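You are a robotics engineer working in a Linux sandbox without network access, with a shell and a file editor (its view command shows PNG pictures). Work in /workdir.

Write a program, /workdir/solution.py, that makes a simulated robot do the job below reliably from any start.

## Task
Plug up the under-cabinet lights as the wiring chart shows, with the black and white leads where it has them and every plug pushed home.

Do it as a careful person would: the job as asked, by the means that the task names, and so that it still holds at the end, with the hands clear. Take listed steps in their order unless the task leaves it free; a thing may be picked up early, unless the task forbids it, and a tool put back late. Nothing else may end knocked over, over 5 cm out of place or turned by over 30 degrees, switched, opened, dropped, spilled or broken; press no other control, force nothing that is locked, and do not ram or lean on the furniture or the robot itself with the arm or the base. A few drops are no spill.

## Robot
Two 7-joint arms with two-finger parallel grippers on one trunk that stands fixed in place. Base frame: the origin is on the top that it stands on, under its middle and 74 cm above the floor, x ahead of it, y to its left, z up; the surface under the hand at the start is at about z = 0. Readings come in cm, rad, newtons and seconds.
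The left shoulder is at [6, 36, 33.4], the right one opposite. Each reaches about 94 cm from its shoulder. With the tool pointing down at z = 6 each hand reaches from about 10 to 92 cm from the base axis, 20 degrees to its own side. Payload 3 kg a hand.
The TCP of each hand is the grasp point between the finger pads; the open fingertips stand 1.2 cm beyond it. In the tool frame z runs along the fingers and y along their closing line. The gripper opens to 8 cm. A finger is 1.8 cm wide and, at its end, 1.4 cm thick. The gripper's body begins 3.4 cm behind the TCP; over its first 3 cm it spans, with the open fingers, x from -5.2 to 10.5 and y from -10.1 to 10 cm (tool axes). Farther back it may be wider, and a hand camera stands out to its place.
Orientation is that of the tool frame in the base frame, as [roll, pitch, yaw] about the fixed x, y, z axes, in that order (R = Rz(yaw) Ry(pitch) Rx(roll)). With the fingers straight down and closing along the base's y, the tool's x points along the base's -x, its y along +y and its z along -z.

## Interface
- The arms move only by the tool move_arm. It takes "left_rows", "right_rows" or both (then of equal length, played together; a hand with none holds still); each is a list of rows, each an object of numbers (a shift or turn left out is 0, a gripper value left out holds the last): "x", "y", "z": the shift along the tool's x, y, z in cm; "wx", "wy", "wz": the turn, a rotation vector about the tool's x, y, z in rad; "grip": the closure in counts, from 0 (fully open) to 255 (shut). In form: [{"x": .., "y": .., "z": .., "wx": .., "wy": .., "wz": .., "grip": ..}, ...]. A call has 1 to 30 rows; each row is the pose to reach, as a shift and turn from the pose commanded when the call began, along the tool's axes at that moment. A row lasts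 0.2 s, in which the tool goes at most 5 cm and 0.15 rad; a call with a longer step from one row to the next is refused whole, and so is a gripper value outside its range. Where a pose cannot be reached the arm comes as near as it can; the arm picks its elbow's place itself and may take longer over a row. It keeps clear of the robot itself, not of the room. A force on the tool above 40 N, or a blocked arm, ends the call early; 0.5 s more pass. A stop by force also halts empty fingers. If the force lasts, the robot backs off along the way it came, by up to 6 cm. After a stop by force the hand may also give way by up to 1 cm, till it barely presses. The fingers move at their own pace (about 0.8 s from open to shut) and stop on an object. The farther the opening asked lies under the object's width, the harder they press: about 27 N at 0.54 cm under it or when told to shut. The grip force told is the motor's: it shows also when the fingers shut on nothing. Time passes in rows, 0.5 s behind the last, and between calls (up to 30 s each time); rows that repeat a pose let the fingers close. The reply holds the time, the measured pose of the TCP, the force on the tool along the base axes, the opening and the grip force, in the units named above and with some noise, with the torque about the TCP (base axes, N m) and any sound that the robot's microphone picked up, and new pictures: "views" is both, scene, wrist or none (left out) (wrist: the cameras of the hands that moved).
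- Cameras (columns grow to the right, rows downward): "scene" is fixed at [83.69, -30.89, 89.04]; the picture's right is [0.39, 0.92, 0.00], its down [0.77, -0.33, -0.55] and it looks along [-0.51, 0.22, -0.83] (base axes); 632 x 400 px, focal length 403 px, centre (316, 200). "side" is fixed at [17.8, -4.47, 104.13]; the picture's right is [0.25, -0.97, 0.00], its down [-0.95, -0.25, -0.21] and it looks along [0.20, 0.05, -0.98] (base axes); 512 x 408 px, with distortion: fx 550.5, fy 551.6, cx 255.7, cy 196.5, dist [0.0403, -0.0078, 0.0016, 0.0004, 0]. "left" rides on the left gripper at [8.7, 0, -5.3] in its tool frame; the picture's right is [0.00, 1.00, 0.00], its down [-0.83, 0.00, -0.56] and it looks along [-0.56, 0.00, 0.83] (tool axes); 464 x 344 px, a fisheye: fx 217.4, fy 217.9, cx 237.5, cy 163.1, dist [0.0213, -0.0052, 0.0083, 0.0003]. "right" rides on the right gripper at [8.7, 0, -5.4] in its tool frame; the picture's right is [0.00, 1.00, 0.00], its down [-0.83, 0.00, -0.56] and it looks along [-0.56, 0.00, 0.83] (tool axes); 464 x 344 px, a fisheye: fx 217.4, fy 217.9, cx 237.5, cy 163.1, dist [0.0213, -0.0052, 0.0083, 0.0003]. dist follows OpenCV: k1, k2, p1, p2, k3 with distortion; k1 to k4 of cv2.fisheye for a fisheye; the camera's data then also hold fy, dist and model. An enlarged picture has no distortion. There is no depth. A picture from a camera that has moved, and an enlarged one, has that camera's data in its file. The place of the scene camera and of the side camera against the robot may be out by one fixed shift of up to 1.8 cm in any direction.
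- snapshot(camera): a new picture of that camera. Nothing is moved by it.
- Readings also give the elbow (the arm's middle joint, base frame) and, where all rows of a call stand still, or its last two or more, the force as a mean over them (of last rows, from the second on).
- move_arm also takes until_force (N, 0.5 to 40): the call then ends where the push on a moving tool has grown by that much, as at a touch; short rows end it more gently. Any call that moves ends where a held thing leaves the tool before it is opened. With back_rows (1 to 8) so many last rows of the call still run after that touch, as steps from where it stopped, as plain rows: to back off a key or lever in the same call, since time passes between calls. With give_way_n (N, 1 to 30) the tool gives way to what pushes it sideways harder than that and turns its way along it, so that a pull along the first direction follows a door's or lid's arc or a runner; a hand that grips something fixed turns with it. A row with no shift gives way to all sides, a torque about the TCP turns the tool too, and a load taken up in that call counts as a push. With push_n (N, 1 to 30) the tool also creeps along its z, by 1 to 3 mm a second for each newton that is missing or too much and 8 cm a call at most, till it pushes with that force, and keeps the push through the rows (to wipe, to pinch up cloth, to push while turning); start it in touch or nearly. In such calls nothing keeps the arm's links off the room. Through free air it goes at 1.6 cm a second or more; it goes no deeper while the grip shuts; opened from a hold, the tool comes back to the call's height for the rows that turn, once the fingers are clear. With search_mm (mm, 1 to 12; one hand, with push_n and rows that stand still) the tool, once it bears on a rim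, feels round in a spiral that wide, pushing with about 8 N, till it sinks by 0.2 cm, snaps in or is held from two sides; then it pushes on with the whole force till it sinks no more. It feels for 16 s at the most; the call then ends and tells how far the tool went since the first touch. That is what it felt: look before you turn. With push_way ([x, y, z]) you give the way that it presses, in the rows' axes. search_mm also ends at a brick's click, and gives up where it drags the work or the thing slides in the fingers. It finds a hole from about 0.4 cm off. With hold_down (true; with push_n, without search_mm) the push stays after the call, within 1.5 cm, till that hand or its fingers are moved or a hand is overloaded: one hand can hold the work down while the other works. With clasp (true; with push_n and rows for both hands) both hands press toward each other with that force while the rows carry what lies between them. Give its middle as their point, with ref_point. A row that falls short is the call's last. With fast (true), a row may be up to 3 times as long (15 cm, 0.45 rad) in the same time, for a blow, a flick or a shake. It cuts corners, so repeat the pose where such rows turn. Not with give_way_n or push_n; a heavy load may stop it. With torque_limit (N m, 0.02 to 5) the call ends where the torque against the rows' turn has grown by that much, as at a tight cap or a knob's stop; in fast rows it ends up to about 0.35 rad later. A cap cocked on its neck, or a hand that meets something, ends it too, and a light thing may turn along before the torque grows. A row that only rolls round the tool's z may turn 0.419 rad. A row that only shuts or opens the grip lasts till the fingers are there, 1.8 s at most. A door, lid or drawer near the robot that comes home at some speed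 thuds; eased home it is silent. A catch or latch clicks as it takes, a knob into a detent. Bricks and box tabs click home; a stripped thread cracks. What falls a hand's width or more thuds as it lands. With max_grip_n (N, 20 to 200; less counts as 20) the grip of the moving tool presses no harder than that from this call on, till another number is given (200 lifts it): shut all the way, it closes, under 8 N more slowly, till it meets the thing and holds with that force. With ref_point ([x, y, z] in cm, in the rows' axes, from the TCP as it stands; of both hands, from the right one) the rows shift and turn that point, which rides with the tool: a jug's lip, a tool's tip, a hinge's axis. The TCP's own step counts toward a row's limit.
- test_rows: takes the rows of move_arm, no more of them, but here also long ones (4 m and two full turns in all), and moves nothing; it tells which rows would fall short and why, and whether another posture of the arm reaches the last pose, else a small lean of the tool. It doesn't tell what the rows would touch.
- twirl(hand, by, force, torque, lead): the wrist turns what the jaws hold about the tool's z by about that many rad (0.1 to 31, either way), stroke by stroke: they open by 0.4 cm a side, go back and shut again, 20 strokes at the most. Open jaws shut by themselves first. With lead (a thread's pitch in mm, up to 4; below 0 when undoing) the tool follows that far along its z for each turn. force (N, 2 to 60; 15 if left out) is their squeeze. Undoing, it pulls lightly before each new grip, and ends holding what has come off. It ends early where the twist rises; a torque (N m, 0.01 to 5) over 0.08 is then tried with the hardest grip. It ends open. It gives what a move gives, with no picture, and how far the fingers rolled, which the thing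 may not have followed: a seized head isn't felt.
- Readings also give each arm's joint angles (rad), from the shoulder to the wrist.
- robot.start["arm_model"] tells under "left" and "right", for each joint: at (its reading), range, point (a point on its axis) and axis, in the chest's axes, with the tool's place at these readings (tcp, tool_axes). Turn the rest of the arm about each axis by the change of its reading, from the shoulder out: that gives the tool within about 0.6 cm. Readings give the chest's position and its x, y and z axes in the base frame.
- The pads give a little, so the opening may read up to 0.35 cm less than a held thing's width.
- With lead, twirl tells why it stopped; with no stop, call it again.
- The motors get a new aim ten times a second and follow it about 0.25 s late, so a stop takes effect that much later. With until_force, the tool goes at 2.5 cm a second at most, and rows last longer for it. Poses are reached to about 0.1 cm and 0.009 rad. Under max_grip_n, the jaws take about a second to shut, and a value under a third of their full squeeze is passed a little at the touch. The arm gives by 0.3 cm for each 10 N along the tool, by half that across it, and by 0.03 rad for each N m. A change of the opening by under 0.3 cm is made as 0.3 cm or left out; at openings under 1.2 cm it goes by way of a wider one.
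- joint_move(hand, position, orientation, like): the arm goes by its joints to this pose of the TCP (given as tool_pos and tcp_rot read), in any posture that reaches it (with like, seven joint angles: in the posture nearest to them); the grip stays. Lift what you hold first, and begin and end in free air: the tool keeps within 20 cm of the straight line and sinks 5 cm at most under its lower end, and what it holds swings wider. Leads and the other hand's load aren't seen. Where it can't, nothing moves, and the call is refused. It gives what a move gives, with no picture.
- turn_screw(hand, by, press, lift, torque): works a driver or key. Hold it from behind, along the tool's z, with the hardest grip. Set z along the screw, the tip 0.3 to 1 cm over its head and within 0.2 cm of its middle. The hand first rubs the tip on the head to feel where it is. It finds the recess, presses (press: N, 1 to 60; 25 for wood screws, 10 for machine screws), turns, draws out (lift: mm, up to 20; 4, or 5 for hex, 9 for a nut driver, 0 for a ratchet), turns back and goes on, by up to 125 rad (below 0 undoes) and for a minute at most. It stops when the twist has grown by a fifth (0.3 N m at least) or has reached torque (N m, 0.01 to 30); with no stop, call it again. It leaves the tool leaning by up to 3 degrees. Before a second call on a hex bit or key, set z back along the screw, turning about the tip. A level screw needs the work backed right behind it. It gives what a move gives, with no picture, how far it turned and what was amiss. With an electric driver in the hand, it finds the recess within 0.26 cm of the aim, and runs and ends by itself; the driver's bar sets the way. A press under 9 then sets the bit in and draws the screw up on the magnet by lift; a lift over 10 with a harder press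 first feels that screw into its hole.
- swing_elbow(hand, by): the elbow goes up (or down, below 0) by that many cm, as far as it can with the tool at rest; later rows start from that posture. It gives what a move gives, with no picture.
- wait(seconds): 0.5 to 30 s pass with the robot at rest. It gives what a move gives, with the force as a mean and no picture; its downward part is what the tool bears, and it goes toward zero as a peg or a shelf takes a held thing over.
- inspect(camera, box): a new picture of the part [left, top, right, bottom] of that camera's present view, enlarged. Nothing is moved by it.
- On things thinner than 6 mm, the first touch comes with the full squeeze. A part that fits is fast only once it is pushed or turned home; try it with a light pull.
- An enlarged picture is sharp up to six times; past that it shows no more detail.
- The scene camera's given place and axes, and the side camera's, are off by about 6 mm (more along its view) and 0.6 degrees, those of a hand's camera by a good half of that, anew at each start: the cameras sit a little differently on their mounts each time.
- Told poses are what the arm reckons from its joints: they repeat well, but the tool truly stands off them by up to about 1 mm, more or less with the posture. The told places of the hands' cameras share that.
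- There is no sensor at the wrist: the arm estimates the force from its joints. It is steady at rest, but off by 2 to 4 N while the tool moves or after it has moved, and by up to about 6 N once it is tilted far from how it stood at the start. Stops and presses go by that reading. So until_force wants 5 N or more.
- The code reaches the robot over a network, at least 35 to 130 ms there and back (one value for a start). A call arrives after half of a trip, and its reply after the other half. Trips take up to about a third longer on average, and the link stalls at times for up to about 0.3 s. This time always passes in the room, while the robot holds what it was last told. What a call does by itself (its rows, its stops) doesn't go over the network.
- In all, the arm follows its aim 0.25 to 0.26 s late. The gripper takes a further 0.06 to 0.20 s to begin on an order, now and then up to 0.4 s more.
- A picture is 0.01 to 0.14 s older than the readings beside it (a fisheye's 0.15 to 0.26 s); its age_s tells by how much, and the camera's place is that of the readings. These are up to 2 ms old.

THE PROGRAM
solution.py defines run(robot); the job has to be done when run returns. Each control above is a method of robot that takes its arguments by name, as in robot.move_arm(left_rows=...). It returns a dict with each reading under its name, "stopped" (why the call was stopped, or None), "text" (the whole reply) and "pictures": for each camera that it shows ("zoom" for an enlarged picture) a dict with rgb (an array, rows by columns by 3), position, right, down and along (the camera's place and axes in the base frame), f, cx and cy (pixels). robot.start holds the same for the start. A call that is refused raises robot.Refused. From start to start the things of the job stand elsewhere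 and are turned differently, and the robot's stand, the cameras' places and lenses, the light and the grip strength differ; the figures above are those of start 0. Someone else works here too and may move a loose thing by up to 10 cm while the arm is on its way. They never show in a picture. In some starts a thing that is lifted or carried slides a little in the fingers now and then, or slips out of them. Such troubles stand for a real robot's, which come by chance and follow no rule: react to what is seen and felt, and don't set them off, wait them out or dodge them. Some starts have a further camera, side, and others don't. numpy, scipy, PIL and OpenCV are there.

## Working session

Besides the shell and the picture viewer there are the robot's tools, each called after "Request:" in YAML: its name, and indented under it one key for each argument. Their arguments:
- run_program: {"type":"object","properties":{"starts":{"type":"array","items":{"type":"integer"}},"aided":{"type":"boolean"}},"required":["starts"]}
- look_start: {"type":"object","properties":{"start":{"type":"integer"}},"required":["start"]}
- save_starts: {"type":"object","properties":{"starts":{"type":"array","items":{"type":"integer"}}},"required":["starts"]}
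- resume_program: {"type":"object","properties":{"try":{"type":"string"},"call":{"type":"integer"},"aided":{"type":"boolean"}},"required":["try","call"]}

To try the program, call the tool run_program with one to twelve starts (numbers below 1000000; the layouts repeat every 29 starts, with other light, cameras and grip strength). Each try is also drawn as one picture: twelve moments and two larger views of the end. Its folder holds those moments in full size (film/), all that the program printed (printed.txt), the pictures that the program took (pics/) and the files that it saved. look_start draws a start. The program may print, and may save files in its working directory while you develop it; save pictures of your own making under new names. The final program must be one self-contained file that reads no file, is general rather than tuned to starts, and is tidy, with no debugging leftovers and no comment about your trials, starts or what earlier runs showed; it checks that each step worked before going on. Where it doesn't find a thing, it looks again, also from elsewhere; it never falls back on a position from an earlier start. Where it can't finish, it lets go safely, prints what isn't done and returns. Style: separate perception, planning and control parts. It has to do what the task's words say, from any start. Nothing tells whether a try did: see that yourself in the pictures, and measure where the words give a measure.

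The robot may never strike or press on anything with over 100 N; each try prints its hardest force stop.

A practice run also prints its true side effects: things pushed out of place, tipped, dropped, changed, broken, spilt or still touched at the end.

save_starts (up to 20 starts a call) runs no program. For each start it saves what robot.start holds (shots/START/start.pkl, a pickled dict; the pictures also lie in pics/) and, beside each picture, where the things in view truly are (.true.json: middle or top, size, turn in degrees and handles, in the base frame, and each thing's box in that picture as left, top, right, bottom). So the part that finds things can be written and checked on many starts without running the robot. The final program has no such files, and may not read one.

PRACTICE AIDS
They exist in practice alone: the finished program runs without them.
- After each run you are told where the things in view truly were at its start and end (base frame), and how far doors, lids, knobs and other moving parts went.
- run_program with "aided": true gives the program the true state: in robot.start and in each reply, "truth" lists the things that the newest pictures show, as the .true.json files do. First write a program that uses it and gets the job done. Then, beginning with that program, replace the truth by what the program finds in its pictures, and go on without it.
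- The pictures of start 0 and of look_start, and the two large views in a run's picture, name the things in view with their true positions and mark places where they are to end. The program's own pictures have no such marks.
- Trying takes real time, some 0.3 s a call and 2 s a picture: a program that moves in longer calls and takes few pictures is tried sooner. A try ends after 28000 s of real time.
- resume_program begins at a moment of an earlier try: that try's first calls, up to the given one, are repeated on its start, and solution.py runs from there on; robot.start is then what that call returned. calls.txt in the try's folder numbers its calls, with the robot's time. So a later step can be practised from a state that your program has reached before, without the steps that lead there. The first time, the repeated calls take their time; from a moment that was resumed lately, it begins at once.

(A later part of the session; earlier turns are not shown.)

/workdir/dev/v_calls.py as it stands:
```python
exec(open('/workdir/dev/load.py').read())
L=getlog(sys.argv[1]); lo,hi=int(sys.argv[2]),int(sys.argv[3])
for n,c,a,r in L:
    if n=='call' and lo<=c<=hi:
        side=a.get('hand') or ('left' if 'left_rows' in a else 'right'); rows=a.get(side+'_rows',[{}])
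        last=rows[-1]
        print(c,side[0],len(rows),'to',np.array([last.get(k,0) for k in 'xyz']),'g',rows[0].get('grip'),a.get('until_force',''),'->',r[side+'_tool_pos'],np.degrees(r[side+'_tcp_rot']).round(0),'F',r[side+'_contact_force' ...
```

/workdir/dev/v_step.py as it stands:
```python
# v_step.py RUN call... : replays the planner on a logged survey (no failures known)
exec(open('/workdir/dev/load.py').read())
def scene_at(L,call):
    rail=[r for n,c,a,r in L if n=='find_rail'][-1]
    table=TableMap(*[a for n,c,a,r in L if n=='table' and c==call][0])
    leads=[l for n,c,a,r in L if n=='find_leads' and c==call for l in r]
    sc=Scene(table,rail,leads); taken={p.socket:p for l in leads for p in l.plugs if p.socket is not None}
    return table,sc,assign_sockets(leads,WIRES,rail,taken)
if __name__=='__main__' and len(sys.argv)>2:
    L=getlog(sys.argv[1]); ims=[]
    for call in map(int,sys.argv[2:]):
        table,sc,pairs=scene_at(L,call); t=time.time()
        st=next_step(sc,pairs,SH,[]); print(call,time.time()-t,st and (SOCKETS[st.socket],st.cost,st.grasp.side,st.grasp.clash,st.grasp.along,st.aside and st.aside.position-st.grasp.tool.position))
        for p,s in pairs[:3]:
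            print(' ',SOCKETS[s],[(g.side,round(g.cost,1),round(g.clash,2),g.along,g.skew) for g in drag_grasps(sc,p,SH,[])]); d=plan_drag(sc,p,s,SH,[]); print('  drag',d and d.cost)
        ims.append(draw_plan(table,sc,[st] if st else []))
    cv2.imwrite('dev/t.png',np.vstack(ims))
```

View /workdir/runs/020_start73/film.png

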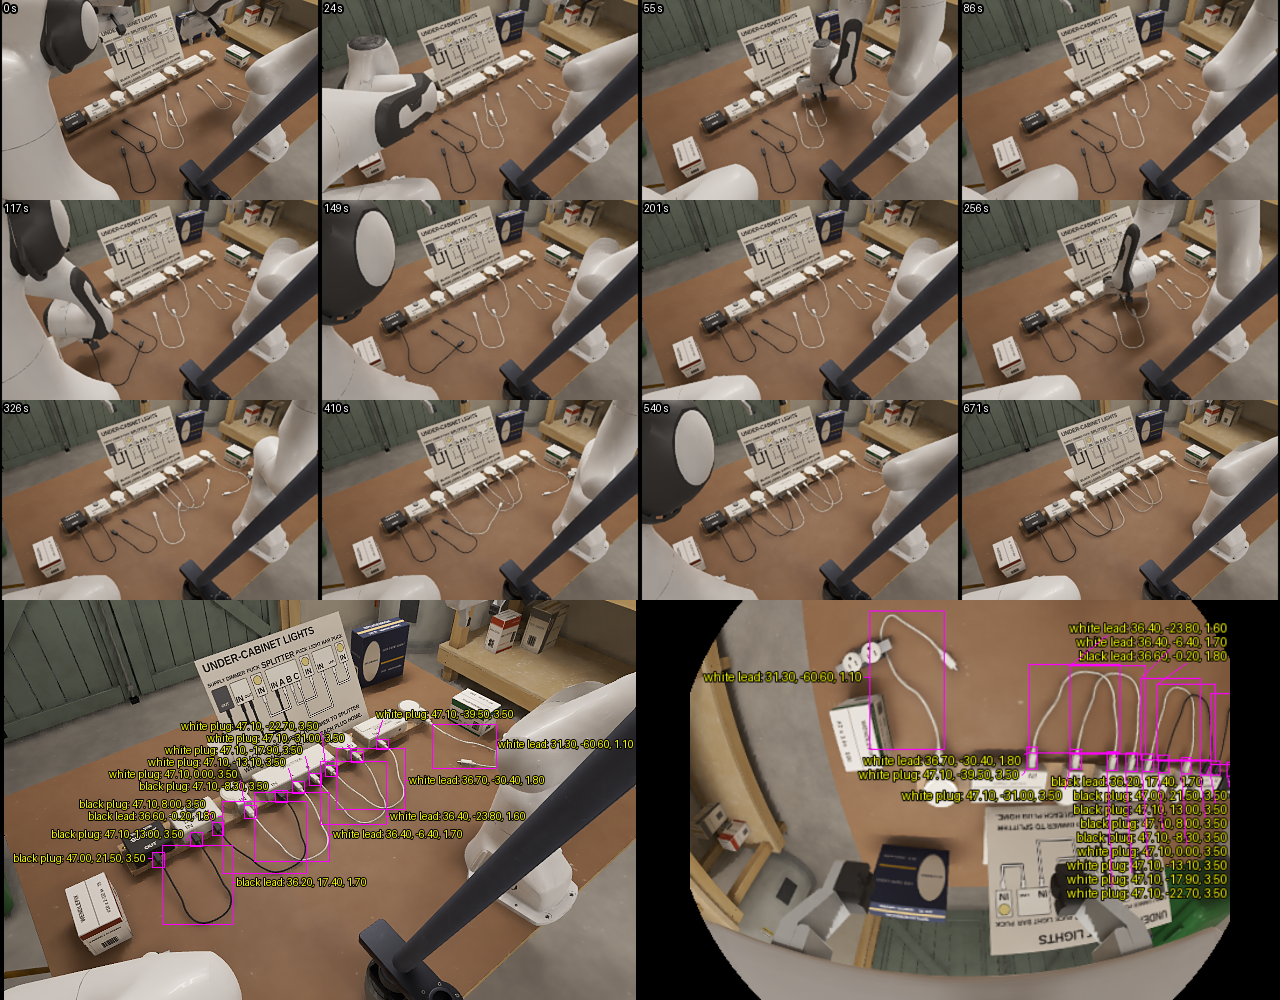

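```bash
cd /workdir; python3 dev/v_step.py 020_start73 258 275 310; python3 dev/v_calls.py 020_start73 259 272
```

```text
258 0.7648515701293945 ('LIGHT BAR LINK', np.float64(1.8583198674572823), 'right', np.float64(0.0), np.float64(8.0), array([-1.12, -7.92,  0.  ]))
  LIGHT BAR LINK [('right', np.float64(0.8), np.float64(0.0), np.float64(10.0), 0.0), ('right', np.float64(0.8), np.float64(0.0), np.float64(8.0), 0.0), ('right', np.float64(1.0), np.float64(0.0), np.float64(4.0), 0.0), ('right', np.float64(1.0), np.float64(0.0), np.float64(13.0), 0.0), ('right', np.float64(1.6), np.float64(0.0), np.float64(20.0), 0.0)]
  drag 1.8583198674572823
275 6.146713733673096 None
  LIGHT BAR LINK [('right', np.float64(14.9), np.float64(1.24), np.float64(12.0), 0.8), ('right', np.float64(19.1), np.float64(1.78), 0.0, 0.0), ('right', np.float64(20.8), np.float64(1.81), np.float64(13.0), 0.8), ('right', np.float64(22.1), np.float64(1.98), np.float64(8.0), -0.8), ('right', np.float64(23.4), np.float64(2.29), np.float64(2.0), 0.0)]
  drag 48.925690426429725
  PUCK 3 [('right', np.float64(15.4), np.float64(1.52), 0.0, 0.0), ('right', np.float64(22.8), np.float64(2.21), np.float64(5.0), 0.0), ('right', np.float64(23.4), np.float64(2.29), np.float64(2.0), 0.0), ('right', np.float64(24.1), np.float64(2.27), np.float64(9.0), 0.0), ('right', np.float64(24.4), np.float64(2.22), np.float64(15.0), -0.45)]
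  drag 40.13999328040748
310 0.5704572200775146 ('PUCK 3', np.float64(2.1225925115976763), 'right', np.float64(0.0), 0.0, None)
  PUCK 3 [('right', np.float64(0.4), np.float64(0.0), 0.0, 0.0), ('right', np.float64(8.7), np.float64(0.54), np.float64(21.0), -0.8), ('right', np.float64(11.3), np.float64(0.95), np.float64(9.0), -0.45), ('right', np.float64(11.7), np.float64(1.12), np.float64(2.0), 0.0), ('right', np.float64(11.8), np.float64(1.06), np.float64(8.0), 0.0)]
  drag 1.8983431139664217
  LIGHT BAR LINK [('right', np.float64(7.0), np.float64(0.46), 0.0, 0.0), ('right', np.float64(11.2), np.float64(0.93), np.float64(14.0), -0.45), ('right', np.float64(11.2), np.float64(0.97), np.float64(10.0), 0.45), ('right', np.float64(11.3), np.float64(1.06), np.float64(2.0), 0.0), ('right', np.float64(11.9), np.float64(1.12), np.float64(5.0), 0.0)]
  drag 8.799894860128887
259 l 14 to [-8.6  51.79 12.33] g None  -> [35.79, 52.03, 37.96] [-180.    0. -180.] F [0.8, 1.8, -0.4] gap 8.02 t 548.8 J   
260 r 21 to [ 9.63  6.82 26.99] g 182  -> [26.13, -45.1, 10.99] [160.   9. -92.] F [-0.2, -0.5, -2.7] gap 2.32 t 553.6 J   
262 r 6 to [ 9.62  1.39 -1.11] g 204  -> [24.91, -54.76, 11.02] [176.  10. -91.] F [-1.9, 1.4, -1.4] gap 1.6 t 555.9 J   
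263 r 21 to [ 1.57 -0.6   8.68] g None 6.0 -> [25.03, -54.82, 2.15] [-180.    7.  -90.] F [-0.2, 0.4, -1.2] gap 1.6 t 560.6 J   
264 r 11 to [0.08 0.09 0.76] g None 5.0 -> [24.95, -54.85, 1.46] [-180.    7.  -90.] F [-3.1, -1.2, -1.8] gap 1.6 t 563.4 J   
265 r 2 to [0 0 0] g 255  -> [24.95, -54.85, 1.46] [-180.    7.  -90.] F [-3.2, -1.3, -1.7] gap 0.23 t 564.8 J   
266 r 1 to [-0.06 -0.   -0.5 ] g None  -> [24.98, -54.8, 1.9] [-180.    7.  -90.] F [-2.4, -0.6, -3.1] gap 0.23 t 565.6 J   
267 r 18 to [ 8.32  1.46 -0.97] g None 7.0 -> [23.5, -63.19, 1.93] [-180.    7. -159.] F [-2.4, 1.0, -0.9] gap 0.23 t 569.8 J   
268 r 1 to [0.05 0.   0.4 ] g None 6.0 -> [23.5, -63.17, 1.54] [-180.    7. -159.] F [-3.8, 1.3, -1.5] gap 0.23 t 570.6 J   
269 r 2 to [0 0 0] g 185  -> [23.45, -63.17, 1.52] [-180.    7. -159.] F [-4.1, 1.3, -1.8] gap 2.2 t 572.0 J   
270 r 3 to [-0.34 -0.   -2.98] g None  -> [23.5, -63.17, 4.55] [-180.    7. -159.] F [-2.4, 0.0, -1.2] gap 2.2 t 573.1 J   
271 r 2 to [-0.73 -0.   -6.41] g None  -> [23.45, -63.19, 11.0] [ 180.    7. -159.] F [-1.4, -0.8, -1.7] gap 2.2 t 574.7 J   
272 r 23 to [-37.54  55.11 -37.86] g 0  -> [34.36, 0.01, 52.96] [-179.  -28.  180.] F [-0.4, -0.1, -3.1] gap 8.02 t 579.9 J   
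```

View /workdir/dev/t.png

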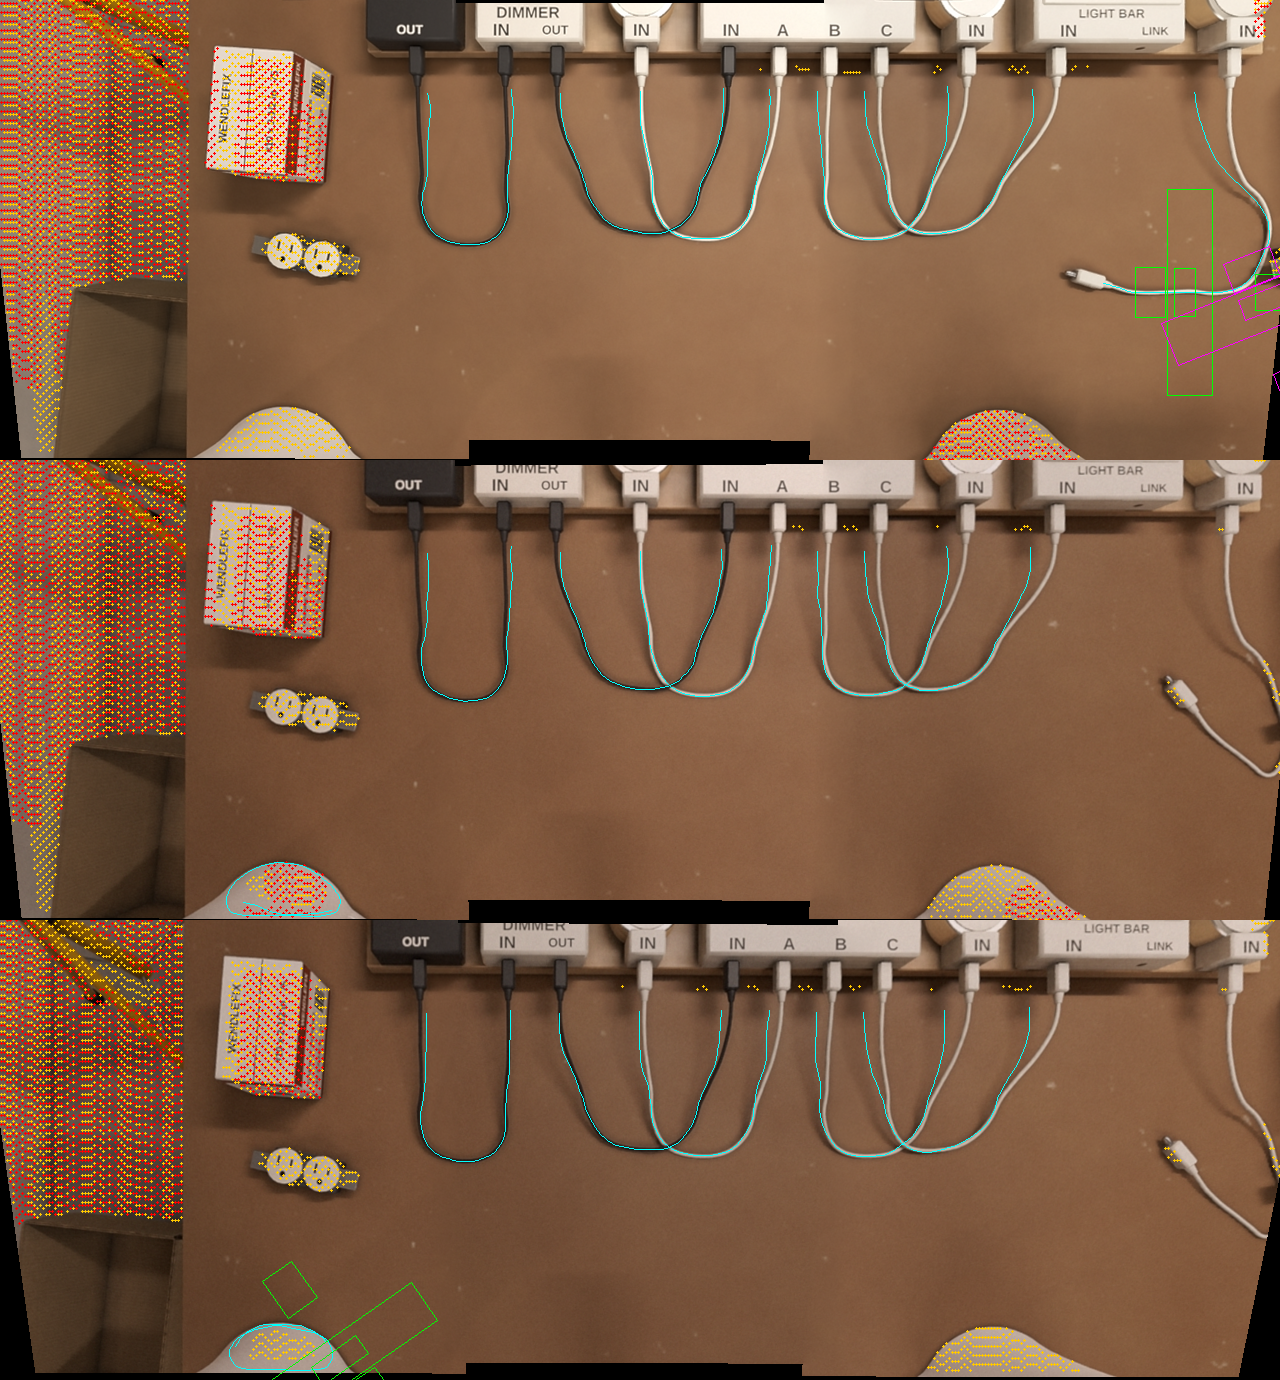

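```bash
cd /workdir; grep -n -B12 -A6 "PRINT The" runs/020_start77/log.txt | cut -c1-190; echo ======; grep -n -B10 -A5 thud runs/020_start78/log.txt | cut -c1-190; echo =====; grep -n -B8 -A6 "PRINT The" runs/020_start81/log.txt | cut -c1-190; echo ====;  grep -n -B5 -A6 "PRINT The" runs/020_start99/log.txt | cut -c1-190
```

```text
86-  call 204 right stopped: it sank and bears again, or is held from two sides; the commanded pose heard: snap [46.9, -25.88, 4.32] F [0.2, 2.6, 0.3] gap 1.23 [0.72, 0.03, 0.03]
87-leads black [ 7. 10.] [39.5, 38.5]
88-leads white [2. 2. 3. 3.] [38.5, 38.0, 39.0, 39.0]
89-== call 211 step LIGHT BAR LINK white right [33.4 -4. ] yaw 15 clash 0.0 pitch 0.0 cost -0.22
90-213 resting_plug [ 0.02 -0.01  0.  ] [0.  0.  2.2]
91-  call 215 right stopped: the force on the tool changed by as much as was asked; the commanded p heard: None [33.26, -4.15, 2.29] F [0.2, 1.2, -1.9] gap 2.94
92-220 held_plug NONE
93-mouth [ 48.29 -17.48   3.49] [-0.04  0.03 -0.01]
94-222 held_plug NONE
95-mouth [ 48.32 -17.48   3.49] [-0.01  0.03 -0.01]
96-  call 223 right stopped: the force on the tool changed by as much as was asked; the commanded p heard: None [44.32, -17.45, 4.46] F [-0.6, 1.2, -0.7] gap 1.23
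97-  call 224 right stopped: the force on the tool changed by as much as was asked; the commanded p heard: None [44.34, -17.49, 4.48] F [0.2, 2.4, 0.1] gap 1.23
98:PRINT The plug for LIGHT BAR LINK needs another try: stopped in row 2 (right hand): the force on the tool changed by as much as was asked; the commanded pose now lies on the row's line, a
99-leads black [7. 9.] [39.5, 38.5]
100-leads white [3. 3. 3. 5.] [38.0, 39.0, 39.0, 38.0]
101-== call 235 step LIGHT BAR LINK white right [34.1 -3. ] yaw 65 clash 0.0 pitch 0.0 cost 1.0 DRAG 3.0 0.0 [-2.11 -4.53]
102-237 resting_plug [ 0.03 -0.2   0.  ] [ 0.   0.  -1.5]
103-  call 252 unwind right [1.377, -0.112, -0.593, 1.669, 0.302, 1.909, 0.852] [33.92, -0.24, 52.64] 509.7
104-leads black [ 6. 10.] [39.5, 38.5]
--
116-leads white [2. 3. 3. 3.] [38.0, 38.5, 38.5, 39.0]
117-== call 273 step PUCK 1 white left [43.6 23.5] yaw -10 clash 0.0 pitch 0.0 cost 1.48
118-276 resting_plug [ 0.22 -0.11  0.  ] [ 0.   0.  -1.1]
119-282 held_plug [-0.06 -0.   -0.05] [ 0.   0.7 -0.2]
120-mouth [48.38 29.96  3.47] [-0.08 -0.03 -0.03]
121-284 held_plug [ 0.01  0.   -0.01] [-0.2  0.2  0.1]
122-mouth [48.36 29.96  3.46] [-0.1  -0.02 -0.04]
123-  call 287 left stopped: it sank and bears again, or is held from two sides; the commanded pose heard: snap [46.9, 29.96, 4.3] F [-2.3, 1.1, -0.3] gap 1.23 [0.76, -0.02, 0.05]
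124-leads black [5. 9.] [38.5, 38.0]
125-leads white [2. 3. 3. 3.] [38.0, 38.0, 38.0, 37.5]
126-== call 294 step SPLITTER IN black right [44.2 28.7] yaw 0 clash 0.0 pitch 0.0 cost 3.37 DRAG 12.0 0.0 [-5.81 12.74]
127-297 resting_plug [-0.19 -0.03  0.  ] [0.  0.  0.1]
128:PRINT The plug for SPLITTER IN needs another try: the hand fell short
129-  call 313 unwind right [1.274, -0.113, -0.499, 1.679, 0.305, 1.904, 0.841] [33.94, -0.42, 52.5] 644.8
130-leads black [ 7. 13.] [38.0, 37.0]
131-leads white [3. 3. 3. 3.] [38.5, 39.0, 38.5, 39.0]
132-== call 313 step SPLITTER IN black left [36.1 33.5] yaw -40 clash 0.0 pitch 0.0 cost 0.14
133-316 resting_plug [0.26 0.02 0.  ] [0. 0. 1.]
134-322 held_plug [-0.02  0.   -0.04] [ 0.2  1.3 -0.3]
======
103-236 resting_plug [-0.14 -0.27  0.  ] [ 0.   0.  -0.5]
104-242 held_plug [-0.06 -0.   -0.06] [-0.1  0.7  0.4]
105-mouth [48.44  6.91  3.45] [-0.12 -0.05 -0.05]
106-244 held_plug [ 0.   -0.   -0.01] [-0.   0.1 -0.2]
107-mouth [48.44  6.91  3.45] [-0.12 -0.05 -0.05]
108-  call 247 left stopped: it sank and bears again, or is held from two sides; the commanded pose heard: snap [47.0, 6.89, 4.38] F [-1.3, -1.8, -1.4] gap 1.22 [0.81, -0.08, 0.13]
109-leads black [3. 4.] [37.5, 38.5]
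110-leads white [2. 2. 4. 4.] [37.5, 38.0, 38.0, 39.0]
111-== call 254 step PUCK 1 white right [41.3 11.2] yaw -40 clash 0.0 pitch 0.0 cost 2.18 DRAG 11.0 0.0 [-6.18 -9.1 ]
112-257 resting_plug [-0.15 -0.3   0.  ] [ 0.   0.  -1.2]
113:  call 268 right stopped: None heard: thud [34.15, 0.26, 53.48] F [3.0, -0.7, -0.4] gap 8.0
114-leads black [4. 4.] [38.0, 39.0]
115-leads white [2. 3. 6. 6.] [38.0, 38.5, 40.0, 38.0]
116-== call 271 step PUCK 1 white right [25.5  3.2] yaw 115 clash 0.0 pitch 0.0 cost -0.05
117-273 resting_plug [ 0.15 -0.12  0.  ] [0. 0. 2.]
118-280 held_plug [-0.02 -0.01 -0.03] [-0.1  0.5  0.1]
=====
68-  call 163 left stopped: it sank and bears again, or is held from two sides; the commanded pose heard: snap [46.91, 43.02, 4.36] F [-2.3, -0.9, -1.1] gap 1.21 [0.65, 0.01, 0.09]
69-  call 171 unwind left [0.731, -0.089, 0.002, 1.646, 0.347, 1.937, 0.803] [34.13, 0.32, 53.23] 351.4
70-leads black [6. 7.] [38.0, 37.5]
71-leads white [2. 2. 2. 3.] [38.0, 38.0, 37.5, 38.0]
72-== call 171 step SUPPLY OUT black left [40.1 56.2] yaw 20 clash 0.0 pitch 0.0 cost -0.49
73-173 resting_plug [-0.4  -0.24  0.  ] [ 0.  0. -5.]
74-  call 175 left stopped: the force on the tool changed by as much as was asked; the commanded p heard: None [39.58, 55.77, 4.09] F [-1.1, -1.0, 0.8] gap 2.3
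75-  call 176 left stopped: the force on the tool changed by as much as was asked; the commanded p heard: None [39.61, 55.8, 4.06] F [-1.1, -1.4, 0.7] gap 2.3
76:PRINT The plug for SUPPLY OUT needs another try: stopped in row 2 (left hand): the force on the tool changed by as much as was asked; the commanded pose now lies on the row's line, as far
77-leads black [5. 7.] [38.0, 37.5]
78-leads white [1. 2. 2. 2.] [38.0, 38.0, 38.0, 37.5]
79-== call 183 step LIGHT BAR LINK white right [ 34.4 -18.4] yaw -20 clash 0.0 pitch 0.0 cost 0.29
80-186 resting_plug [-0.34 -0.2   0.  ] [ 0.  0. -0.]
81-192 held_plug [-0.02 -0.   -0.04] [-0.   1.3  0. ]
82-mouth [ 48.35 -17.45   3.46] [-0.11 -0.03 -0.04]
--
104-  call 238 left stopped: it sank and bears again, or is held from two sides; the commanded pose heard: snap [46.9, 30.0, 4.38] F [-3.7, 0.4, -0.9] gap 1.21 [0.74, -0.04, 0.08]
105-  call 246 unwind left [0.887, -0.086, -0.141, 1.648, 0.337, 1.93, 0.81] [34.13, 0.15, 52.96] 502.9
106-leads black [6. 7.] [38.0, 37.0]
107-leads white [2. 2. 2. 2.] [38.0, 38.0, 38.0, 37.5]
108-== call 246 step SUPPLY OUT black left [40.1 56.1] yaw 20 clash 0.0 pitch 0.0 cost 0.9 DRAG 2.0 0.0 [-4.81 -1.35]
109-248 resting_plug [-0.36 -0.15  0.  ] [ 0.   0.  -4.9]
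110-  call 250 left stopped: the force on the tool changed by as much as was asked; the commanded p heard: None [36.29, 54.85, 4.06] F [0.5, -0.9, 0.9] gap 1.6
111-  call 251 left stopped: the force on the tool changed by as much as was asked; the commanded p heard: None [36.33, 54.9, 4.04] F [0.2, -1.5, 2.4] gap 1.6
112:PRINT The plug for SUPPLY OUT needs another try: stopped in row 2 (left hand): the force on the tool changed by as much as was asked; the commanded pose now lies on the row's line, as fa
113-leads black [5. 7.] [38.0, 37.5]
114-leads white [2. 2. 2. 2.] [38.0, 38.0, 38.0, 38.0]
115-== call 258 step SUPPLY OUT black left [40.1 56.2] yaw 20 clash 0.0 pitch 0.0 cost 1.04 DRAG 4.0 0.0 [-4.77 -1.51]
116-260 resting_plug [-0.38 -0.26  0.  ] [ 0.   0.  -5.1]
117-leads black [7. 7.] [38.5, 37.0]
118-leads white [2. 2. 2. 2.] [38.0, 38.0, 38.0, 38.0]
====
76-leads black [4. 5.] [38.5, 37.5]
77-leads white [2. 2. 2. 2.] [38.0, 38.0, 37.5, 38.0]
78-== call 190 step SPLITTER IN black left [34.6 18.4] yaw -10 clash 0.0 pitch 0.0 cost 0.85 DRAG 2.0 0.0 [-4.92  0.86]
79-192 resting_plug [-0.06  0.04  0.  ] [0.  0.  0.3]
80-  call 195 left stopped: the force on the tool changed by as much as was asked; the commanded p heard: None [31.02, 19.03, 1.59] F [-1.4, 1.2, 2.0] gap 1.57
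81:PRINT The plug for SPLITTER IN needs another try: the fingers don't hold the cord: they are 0.00 cm apart
82-  call 204 unwind left [0.939, -0.061, -0.188, 1.604, 0.34, 1.951, 0.824] [34.35, -0.41, 53.59] 392.1
83-leads black [3. 5.] [38.0, 37.0]
84-leads white [2. 2. 2. 2.] [37.5, 38.0, 37.5, 38.0]
85-== call 204 step SPLITTER IN black left [34.9 18. ] yaw -40 clash 0.0 pitch 0.0 cost 0.85 DRAG 2.0 0.0 [-3.83  3.21]
86-206 resting_plug [-0.08 -0.08  0.  ] [ 0.   0.  -1.4]
87-  call 221 unwind left [1.115, -0.051, -0.365, 1.593, 0.339, 1.953, 0.831] [34.71, -0.54, 53.44] 423.6
```

```bash
cd /workdir; python3 dev/v_calls.py 020_start77 212 232; echo; python3 dev/v_calls.py 020_start81 171 180;  python3 dev/v_calls.py 020_start81 258 300 | cut -c1-170; echo;  python3 dev/v_calls.py 020_start78 256 270; cat dev/v_pick.py; python3 dev/v_pick.py 020_start77:213,220,222 020_start81:173,248,260 020_start99:192,206 020_start78:257
```

```text
212 r 14 to [-19.23  -3.51  36.97] g 182  -> [33.19, -3.84, 11.03] [ 180.   -0. -165.] F [-0.5, 1.5, -0.4] gap 2.34 t 430.5 J   
214 r 4 to [ 0.01 -0.23  2.03] g 182  -> [33.29, -4.0, 8.96] [ 180.   -0. -163.] F [0.2, 2.0, -1.3] gap 2.34 t 432.4 J   
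215 r 18 to [ 0.06 -0.07  7.29] g None 6.0 -> [33.26, -4.15, 2.29] [ 180.   -0. -163.] F [0.2, 1.2, -1.9] gap 2.94 t 436.0 J  stopped in row 16 (right hand): the forc 
216 r 5 to [-0.    0.09  0.62] g None 6.0 -> [33.2, -4.04, 1.66] [-180.   -0. -163.] F [0.2, 1.4, 0.7] gap 2.27 t 437.6 J   
217 r 2 to [0 0 0] g 255  -> [33.19, -4.04, 1.67] [-180.    0. -163.] F [1.1, 0.7, -0.4] gap 1.23 t 438.8 J   
218 r 11 to [-0.03 -0.01 -5.33] g None 8.0 -> [33.21, -4.07, 7.01] [-180.    0. -163.] F [2.1, 0.7, -2.3] gap 1.23 t 441.5 J   
219 r 30 to [ -0.3  -14.14  -0.26] g None 8.0 -> [37.69, -17.43, 7.32] [-180.    0.  180.] F [-0.6, 0.3, -2.8] gap 1.23 t 448.1 J   
221 r 17 to [-6.15 -0.    2.84] g None 8.0 -> [43.82, -17.46, 4.52] [-180.    0.  180.] F [0.2, 1.2, -1.7] gap 1.23 t 452.6 J   
223 r 6 to [-1.26 -0.01  0.01] g None 6.0 -> [44.32, -17.45, 4.46] [-180.    0.  180.] F [-0.6, 1.2, -0.7] gap 1.23 t 454.3 J  stopped in row 3 (right hand): the force 
224 r 5 to [-0.77 -0.02 -0.05] g None 6.0 -> [44.34, -17.49, 4.48] [ 180.    0. -180.] F [0.2, 2.4, 0.1] gap 1.23 t 455.4 J  stopped in row 2 (right hand): the force 
225 r 5 to [ 2.02  0.01 -0.01] g None  -> [42.3, -17.46, 4.47] [ 180.    0. -180.] F [1.8, 1.8, -1.7] gap 1.23 t 456.9 J   
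226 r 30 to [ 8.23 12.23 -2.33] g None 8.0 -> [34.0, -5.28, 6.72] [-180.    0. -164.] F [1.8, 1.9, -0.7] gap 1.23 t 463.5 J   
227 r 4 to [ 0.44  1.41 -0.29] g None 8.0 -> [33.25, -4.04, 7.0] [ 180.    0. -163.] F [0.2, 2.1, 0.2] gap 1.23 t 464.9 J   
228 r 11 to [ 0.02 -0.02  5.23] g None 6.0 -> [33.24, -4.07, 1.76] [ 180.    0. -163.] F [2.1, 0.5, -0.7] gap 1.23 t 467.6 J   
229 r 2 to [0 0 0] g 185  -> [33.25, -4.05, 1.85] [-180.    0. -163.] F [1.5, 0.5, -0.8] gap 2.24 t 468.9 J   
230 r 4 to [-0.01 -0.   -3.  ] g None  -> [33.22, -4.09, 4.86] [-180.    0. -163.] F [0.1, 1.4, -2.4] gap 2.24 t 470.2 J   
231 r 2 to [-0.04 -0.01 -6.14] g None  -> [33.25, -4.12, 10.96] [-180.    0. -163.] F [1.5, 0.5, -1.9] gap 2.24 t 471.2 J   
232 r 14 to [ -1.98   3.4  -41.7 ] g 0  -> [33.94, -0.27, 52.63] [ 180.  -28. -180.] F [0.8, 3.2, -0.2] gap 8.01 t 474.5 J   

171 l 1 to [0 0 0] g None  -> [34.13, 0.32, 53.23] [-180.  -28. -180.] F [-0.2, -1.1, -0.7] gap 7.96 t 351.4 J   
172 l 21 to [-25.22  55.99  34.21] g 182  -> [40.12, 56.21, 10.99] [ 180.    0. -160.] F [-2.2, -1.3, -0.1] gap 2.3 t 359.9 J   
174 l 4 to [ 0.63 -0.23  1.99] g 182  -> [39.62, 55.71, 8.96] [-180.    0. -165.] F [-1.3, -0.2, -0.3] gap 2.3 t 362.0 J   
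175 l 19 to [-0.01  0.1   7.51] g None 6.0 -> [39.58, 55.77, 4.09] [-180.    0. -165.] F [-1.1, -1.0, 0.8] gap 2.3 t 365.0 J  stopped in row 12 (left hand): the force 
176 l 9 to [-0.04  0.01  2.64] g None 6.0 -> [39.61, 55.8, 4.06] [ 180.    0. -165.] F [-1.1, -1.4, 0.7] gap 2.3 t 366.0 J  stopped in row 2 (left hand): the force  
177 l 2 to [0 0 0] g 182  -> [39.61, 55.8, 4.08] [ 180.    0. -165.] F [-1.0, -0.9, -0.2] gap 2.3 t 367.0 J   
178 l 4 to [-0.01  0.   -3.  ] g None  -> [39.59, 55.81, 7.12] [ 180.    0. -165.] F [0.7, -2.0, -1.4] gap 2.3 t 368.3 J   
179 l 1 to [-0.02  0.   -3.88] g None  -> [39.66, 55.77, 10.96] [ 180.   -0. -165.] F [0.4, -0.7, -0.8] gap 2.3 t 369.1 J   
180 l 21 to [ 20.09 -52.19 -42.07] g 0  -> [33.91, 0.19, 53.07] [180. -28. 180.] F [0.6, -0.3, -0.4] gap 7.97 t 373.9 J   
259 l 21 to [-24.85  56.14  34.25] g 182  -> [39.83, 56.33, 11.16] [ 180.    0. -160.] F [-0.7, -1.0, 0.3] gap 2.3 t 536.2 J   
261 l 5 to [ 5.89 -0.24  0.15] g 204  -> [34.43, 54.08, 11.04] [ 180.   -0. -161.] F [0.0, 0.0, -1.5] gap 1.6 t 538.3 J   
262 l 21 to [0.03 0.03 8.96] g None 6.0 -> [34.35, 54.09, 2.07] [-180.   -0. -160.] F [-0.8, -0.2, 1.6] gap 1.6 t 543.1 J   
263 l 11 to [-0.03  0.    0.79] g None 5.0 -> [34.35, 54.12, 1.3] [-180.   -0. -161.] F [-1.0, 0.1, 0.5] gap 1.6 t 545.9 J   
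264 l 2 to [0 0 0] g 255  -> [34.35, 54.12, 1.29] [-180.   -0. -161.] F [-1.0, 0.1, 0.5] gap 0.21 t 547.0 J   
265 l 1 to [ 0.  -0.  -0.5] g None  -> [34.36, 54.11, 1.77] [-180.   -0. -161.] F [-0.3, -0.3, -2.0] gap 0.21 t 547.8 J   
266 l 10 to [4.61 0.42 0.01] g None 7.0 -> [29.91, 52.99, 1.72] [180.   0. 180.] F [-0.6, -0.3, 0.5] gap 0.21 t 550.5 J   
267 l 1 to [ 0.  -0.   0.4] g None 6.0 -> [29.93, 52.98, 1.35] [180.   0. 180.] F [-0.9, -0.4, 2.1] gap 0.21 t 551.3 J   
268 l 2 to [0 0 0] g 185  -> [29.93, 52.97, 1.34] [180.   0. 180.] F [-1.1, -0.4, 2.1] gap 2.21 t 552.6 J   
269 l 4 to [-0.01  0.   -3.  ] g None  -> [29.92, 52.98, 4.34] [-180.    0.  180.] F [0.7, -0.2, -0.9] gap 2.21 t 554.0 J   
270 l 2 to [-0.01 -0.01 -6.66] g None  -> [29.85, 52.94, 11.02] [-178.   -2.  179.] F [0.6, 0.2, -1.2] gap 2.21 t 555.7 J   
271 l 20 to [ -3.19 -54.08 -40.49] g 0  -> [34.59, 0.21, 53.08] [ 180.  -28. -180.] F [-0.4, 0.3, -1.8] gap 8.0 t 560.3 J   
275 l 21 to [-21.09  54.4   36.41] g 182  -> [35.54, 54.61, 11.03] [ 180.    0. -144.] F [-1.4, -2.0, 0.0] gap 2.25 t 569.0 J   
277 l 4 to [3.89 0.02 0.03] g 204  -> [32.42, 52.34, 10.97] [ 180.    0. -144.] F [0.0, 0.0, -0.2] gap 1.65 t 570.8 J   
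278 l 21 to [0.03 0.03 8.89] g None 6.0 -> [32.28, 52.3, 2.08] [ 180.   -0. -144.] F [-0.8, -0.7, -0.3] gap 1.65 t 575.6 J   
279 l 12 to [-0.11 -0.01  0.8 ] g None 5.0 -> [32.41, 52.38, 1.27] [ 180.   -0. -144.] F [-2.1, -0.5, -0.6] gap 1.65 t 578.6 J   
280 l 2 to [0 0 0] g 255  -> [32.41, 52.38, 1.27] [-180.   -0. -144.] F [-1.5, -0.5, -0.6] gap 0.21 t 580.2 J   
281 l 1 to [ 0.  -0.  -0.5] g None  -> [32.44, 52.35, 1.76] [ 180.   -0. -144.] F [0.6, 0.0, -2.3] gap 0.21 t 581.0 J   
282 l 10 to [4.85 0.18 0.01] g None 7.0 -> [28.37, 49.69, 1.83] [-177.   -4. -179.] F [0.8, -1.2, -1.1] gap 0.21 t 583.5 J   
283 l 1 to [-0.03  0.02  0.4 ] g None 6.0 -> [28.41, 49.65, 1.38] [-178.   -4. -180.] F [-1.0, -1.9, 0.9] gap 0.21 t 584.3 J   
284 l 2 to [0 0 0] g 185  -> [28.39, 49.64, 1.39] [-178.   -4. -180.] F [-1.8, -0.8, 0.5] gap 2.21 t 585.5 J   
285 l 4 to [ 0.2  -0.13 -2.99] g None  -> [28.42, 49.7, 4.35] [-176.   -7. -180.] F [-0.5, -0.1, -1.1] gap 2.21 t 586.9 J   
286 l 2 to [ 0.76 -0.49 -6.59] g None  -> [28.35, 49.67, 11.05] [-174.  -10. -180.] F [0.3, -0.6, -2.3] gap 2.21 t 588.1 J   
287 l 20 to [  1.33 -53.64 -37.06] g 0  -> [34.12, 0.21, 53.09] [180. -28. 180.] F [1.3, 1.2, -2.3] gap 7.96 t 592.6 J   
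291 l 30 to [-23.    30.11  35.42] g 182  -> [37.72, 30.3, 11.0] [180.   0. -11.] F [0.0, -2.1, -0.4] gap 2.29 t 603.5 J   
293 l 5 to [-4.61  0.65  0.01] g 204  -> [33.03, 30.48, 10.95] [-180.    8.  -11.] F [0.5, 0.2, -1.3] gap 1.59 t 605.6 J   
294 l 21 to [ 1.25 -0.04  8.78] g None 6.0 -> [33.1, 30.55, 2.13] [-180.    1.  -11.] F [0.9, -0.2, -0.2] gap 1.59 t 610.4 J   
295 l 12 to [-0.01  0.01  0.85] g None 5.0 -> [33.03, 30.5, 1.27] [180.   0. -11.] F [-0.3, 0.2, -1.5] gap 1.59 t 613.3 J   
296 l 2 to [0 0 0] g 255  -> [33.03, 30.51, 1.26] [180.   0. -11.] F [-0.2, 0.2, -1.5] gap 0.22 t 614.5 J   
297 l 1 to [ 0.   0.  -0.5] g None  -> [33.02, 30.51, 1.79] [180.   0. -11.] F [-0.5, 0.5, -1.8] gap 0.22 t 615.3 J   
298 l 10 to [-3.89 -3.13 -0.01] g None 7.0 -> [29.81, 34.29, 1.77] [180.  12.  -6.] F [2.5, 0.1, -0.8] gap 0.22 t 617.9 J   
299 l 1 to [ 0.09 -0.    0.39] g None 6.0 -> [29.77, 34.28, 1.39] [180.  12.  -6.] F [1.0, 0.5, -0.4] gap 0.22 t 618.9 J  stopped in row 1 (left hand): the force  
300 l 2 to [0 0 0] g 185  -> [29.76, 34.28, 1.39] [180.  12.  -6.] F [1.1, 0.2, -0.7] gap 2.22 t 620.1 J   

256 r 21 to [-5.26 62.99 27.15] g 182  -> [41.4, 11.13, 10.89] [-180.    0. -165.] F [0.2, -0.8, -0.9] gap 2.34 t 521.2 J   
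258 r 7 to [ 9.8   7.68 -0.16] g 204  -> [29.98, 16.15, 11.07] [ 180.   -0. -165.] F [1.1, -0.9, 0.0] gap 1.63 t 523.7 J   
259 r 21 to [-0.01 -0.09  8.99] g None 6.0 -> [30.02, 16.03, 2.05] [ 180.   -0. -165.] F [-0.2, -1.1, 0.2] gap 1.63 t 528.4 J   
260 r 11 to [0.03 0.05 0.77] g None 5.0 -> [29.95, 16.06, 1.29] [-180.    0. -165.] F [-0.5, -0.7, -1.0] gap 1.63 t 531.2 J   
261 r 2 to [0 0 0] g 255  -> [29.96, 16.06, 1.29] [-180.    0. -165.] F [-0.6, -0.7, -0.9] gap 0.15 t 532.5 J   
262 r 1 to [-0.  -0.  -0.5] g None  -> [29.98, 16.04, 1.77] [-180.    0. -165.] F [0.9, -1.3, -1.0] gap 0.15 t 533.3 J   
263 r 22 to [ 7.93 -7.18 -0.03] g None 7.0 -> [24.13, 7.15, 1.81] [ 180.   -0. -125.] F [2.5, 0.0, -0.8] gap 0.15 t 538.2 J   
264 r 1 to [-0.   0.   0.4] g None 6.0 -> [24.1, 7.13, 1.45] [ 180.   -0. -125.] F [1.7, 0.2, -0.6] gap 0.15 t 539.0 J   
265 r 2 to [0 0 0] g 185  -> [24.11, 7.14, 1.45] [ 180.   -0. -125.] F [1.5, 0.2, -0.5] gap 2.24 t 540.2 J   
266 r 5 to [ 0.01  0.   -3.  ] g None  -> [24.09, 7.13, 4.41] [ 180.   -0. -125.] F [2.9, 0.4, -0.8] gap 2.24 t 541.7 J   
267 r 2 to [ 0.02  0.   -6.59] g None  -> [24.11, 7.06, 10.99] [ 180.   -0. -125.] F [2.0, -0.6, -0.8] gap 2.24 t 542.7 J   
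268 r 15 to [ -0.13 -12.09 -42.52] g 0  -> [34.15, 0.26, 53.48] [ 180.  -28. -180.] F [3.0, -0.7, -0.4] gap 8.0 t 546.2 J   thud
# v_pick.py RUN:call ... : close pictures with the fitted (green) or guessed (red) outline
exec(open('/workdir/dev/load.py').read())
ims=[];labs=[];logs={}
for arg in sys.argv[1:]:
    run,cs=arg.split(':'); L=logs.setdefault(run,None) or getlog(run); logs[run]=L
    for call in map(int,cs.split(',')):
        for n,c,a,r in L:
            if c!=call or n not in('find_resting_plug','find_held_plug'): continue
            v=a[0]; im=(255*(bgr(v)/255.)**0.75).astype(np.uint8); r2=globals()[n](*a)
            pose=r2 or (a[1].pose if n=='find_resting_plug' else a[1])
            for p in v.project(pose.apply(silhouette(v,pose)[0])): cv2.circle(im,tuple(np.round(p).astype(int).tolist()),1,(0,255,0) if r2 else (0,0,255),-1)
            ims.append(im); labs.append(f'{run[-4:]}:{c}')
cv2.imwrite('dev/t.png',tile(ims[:9],3,labs))
```

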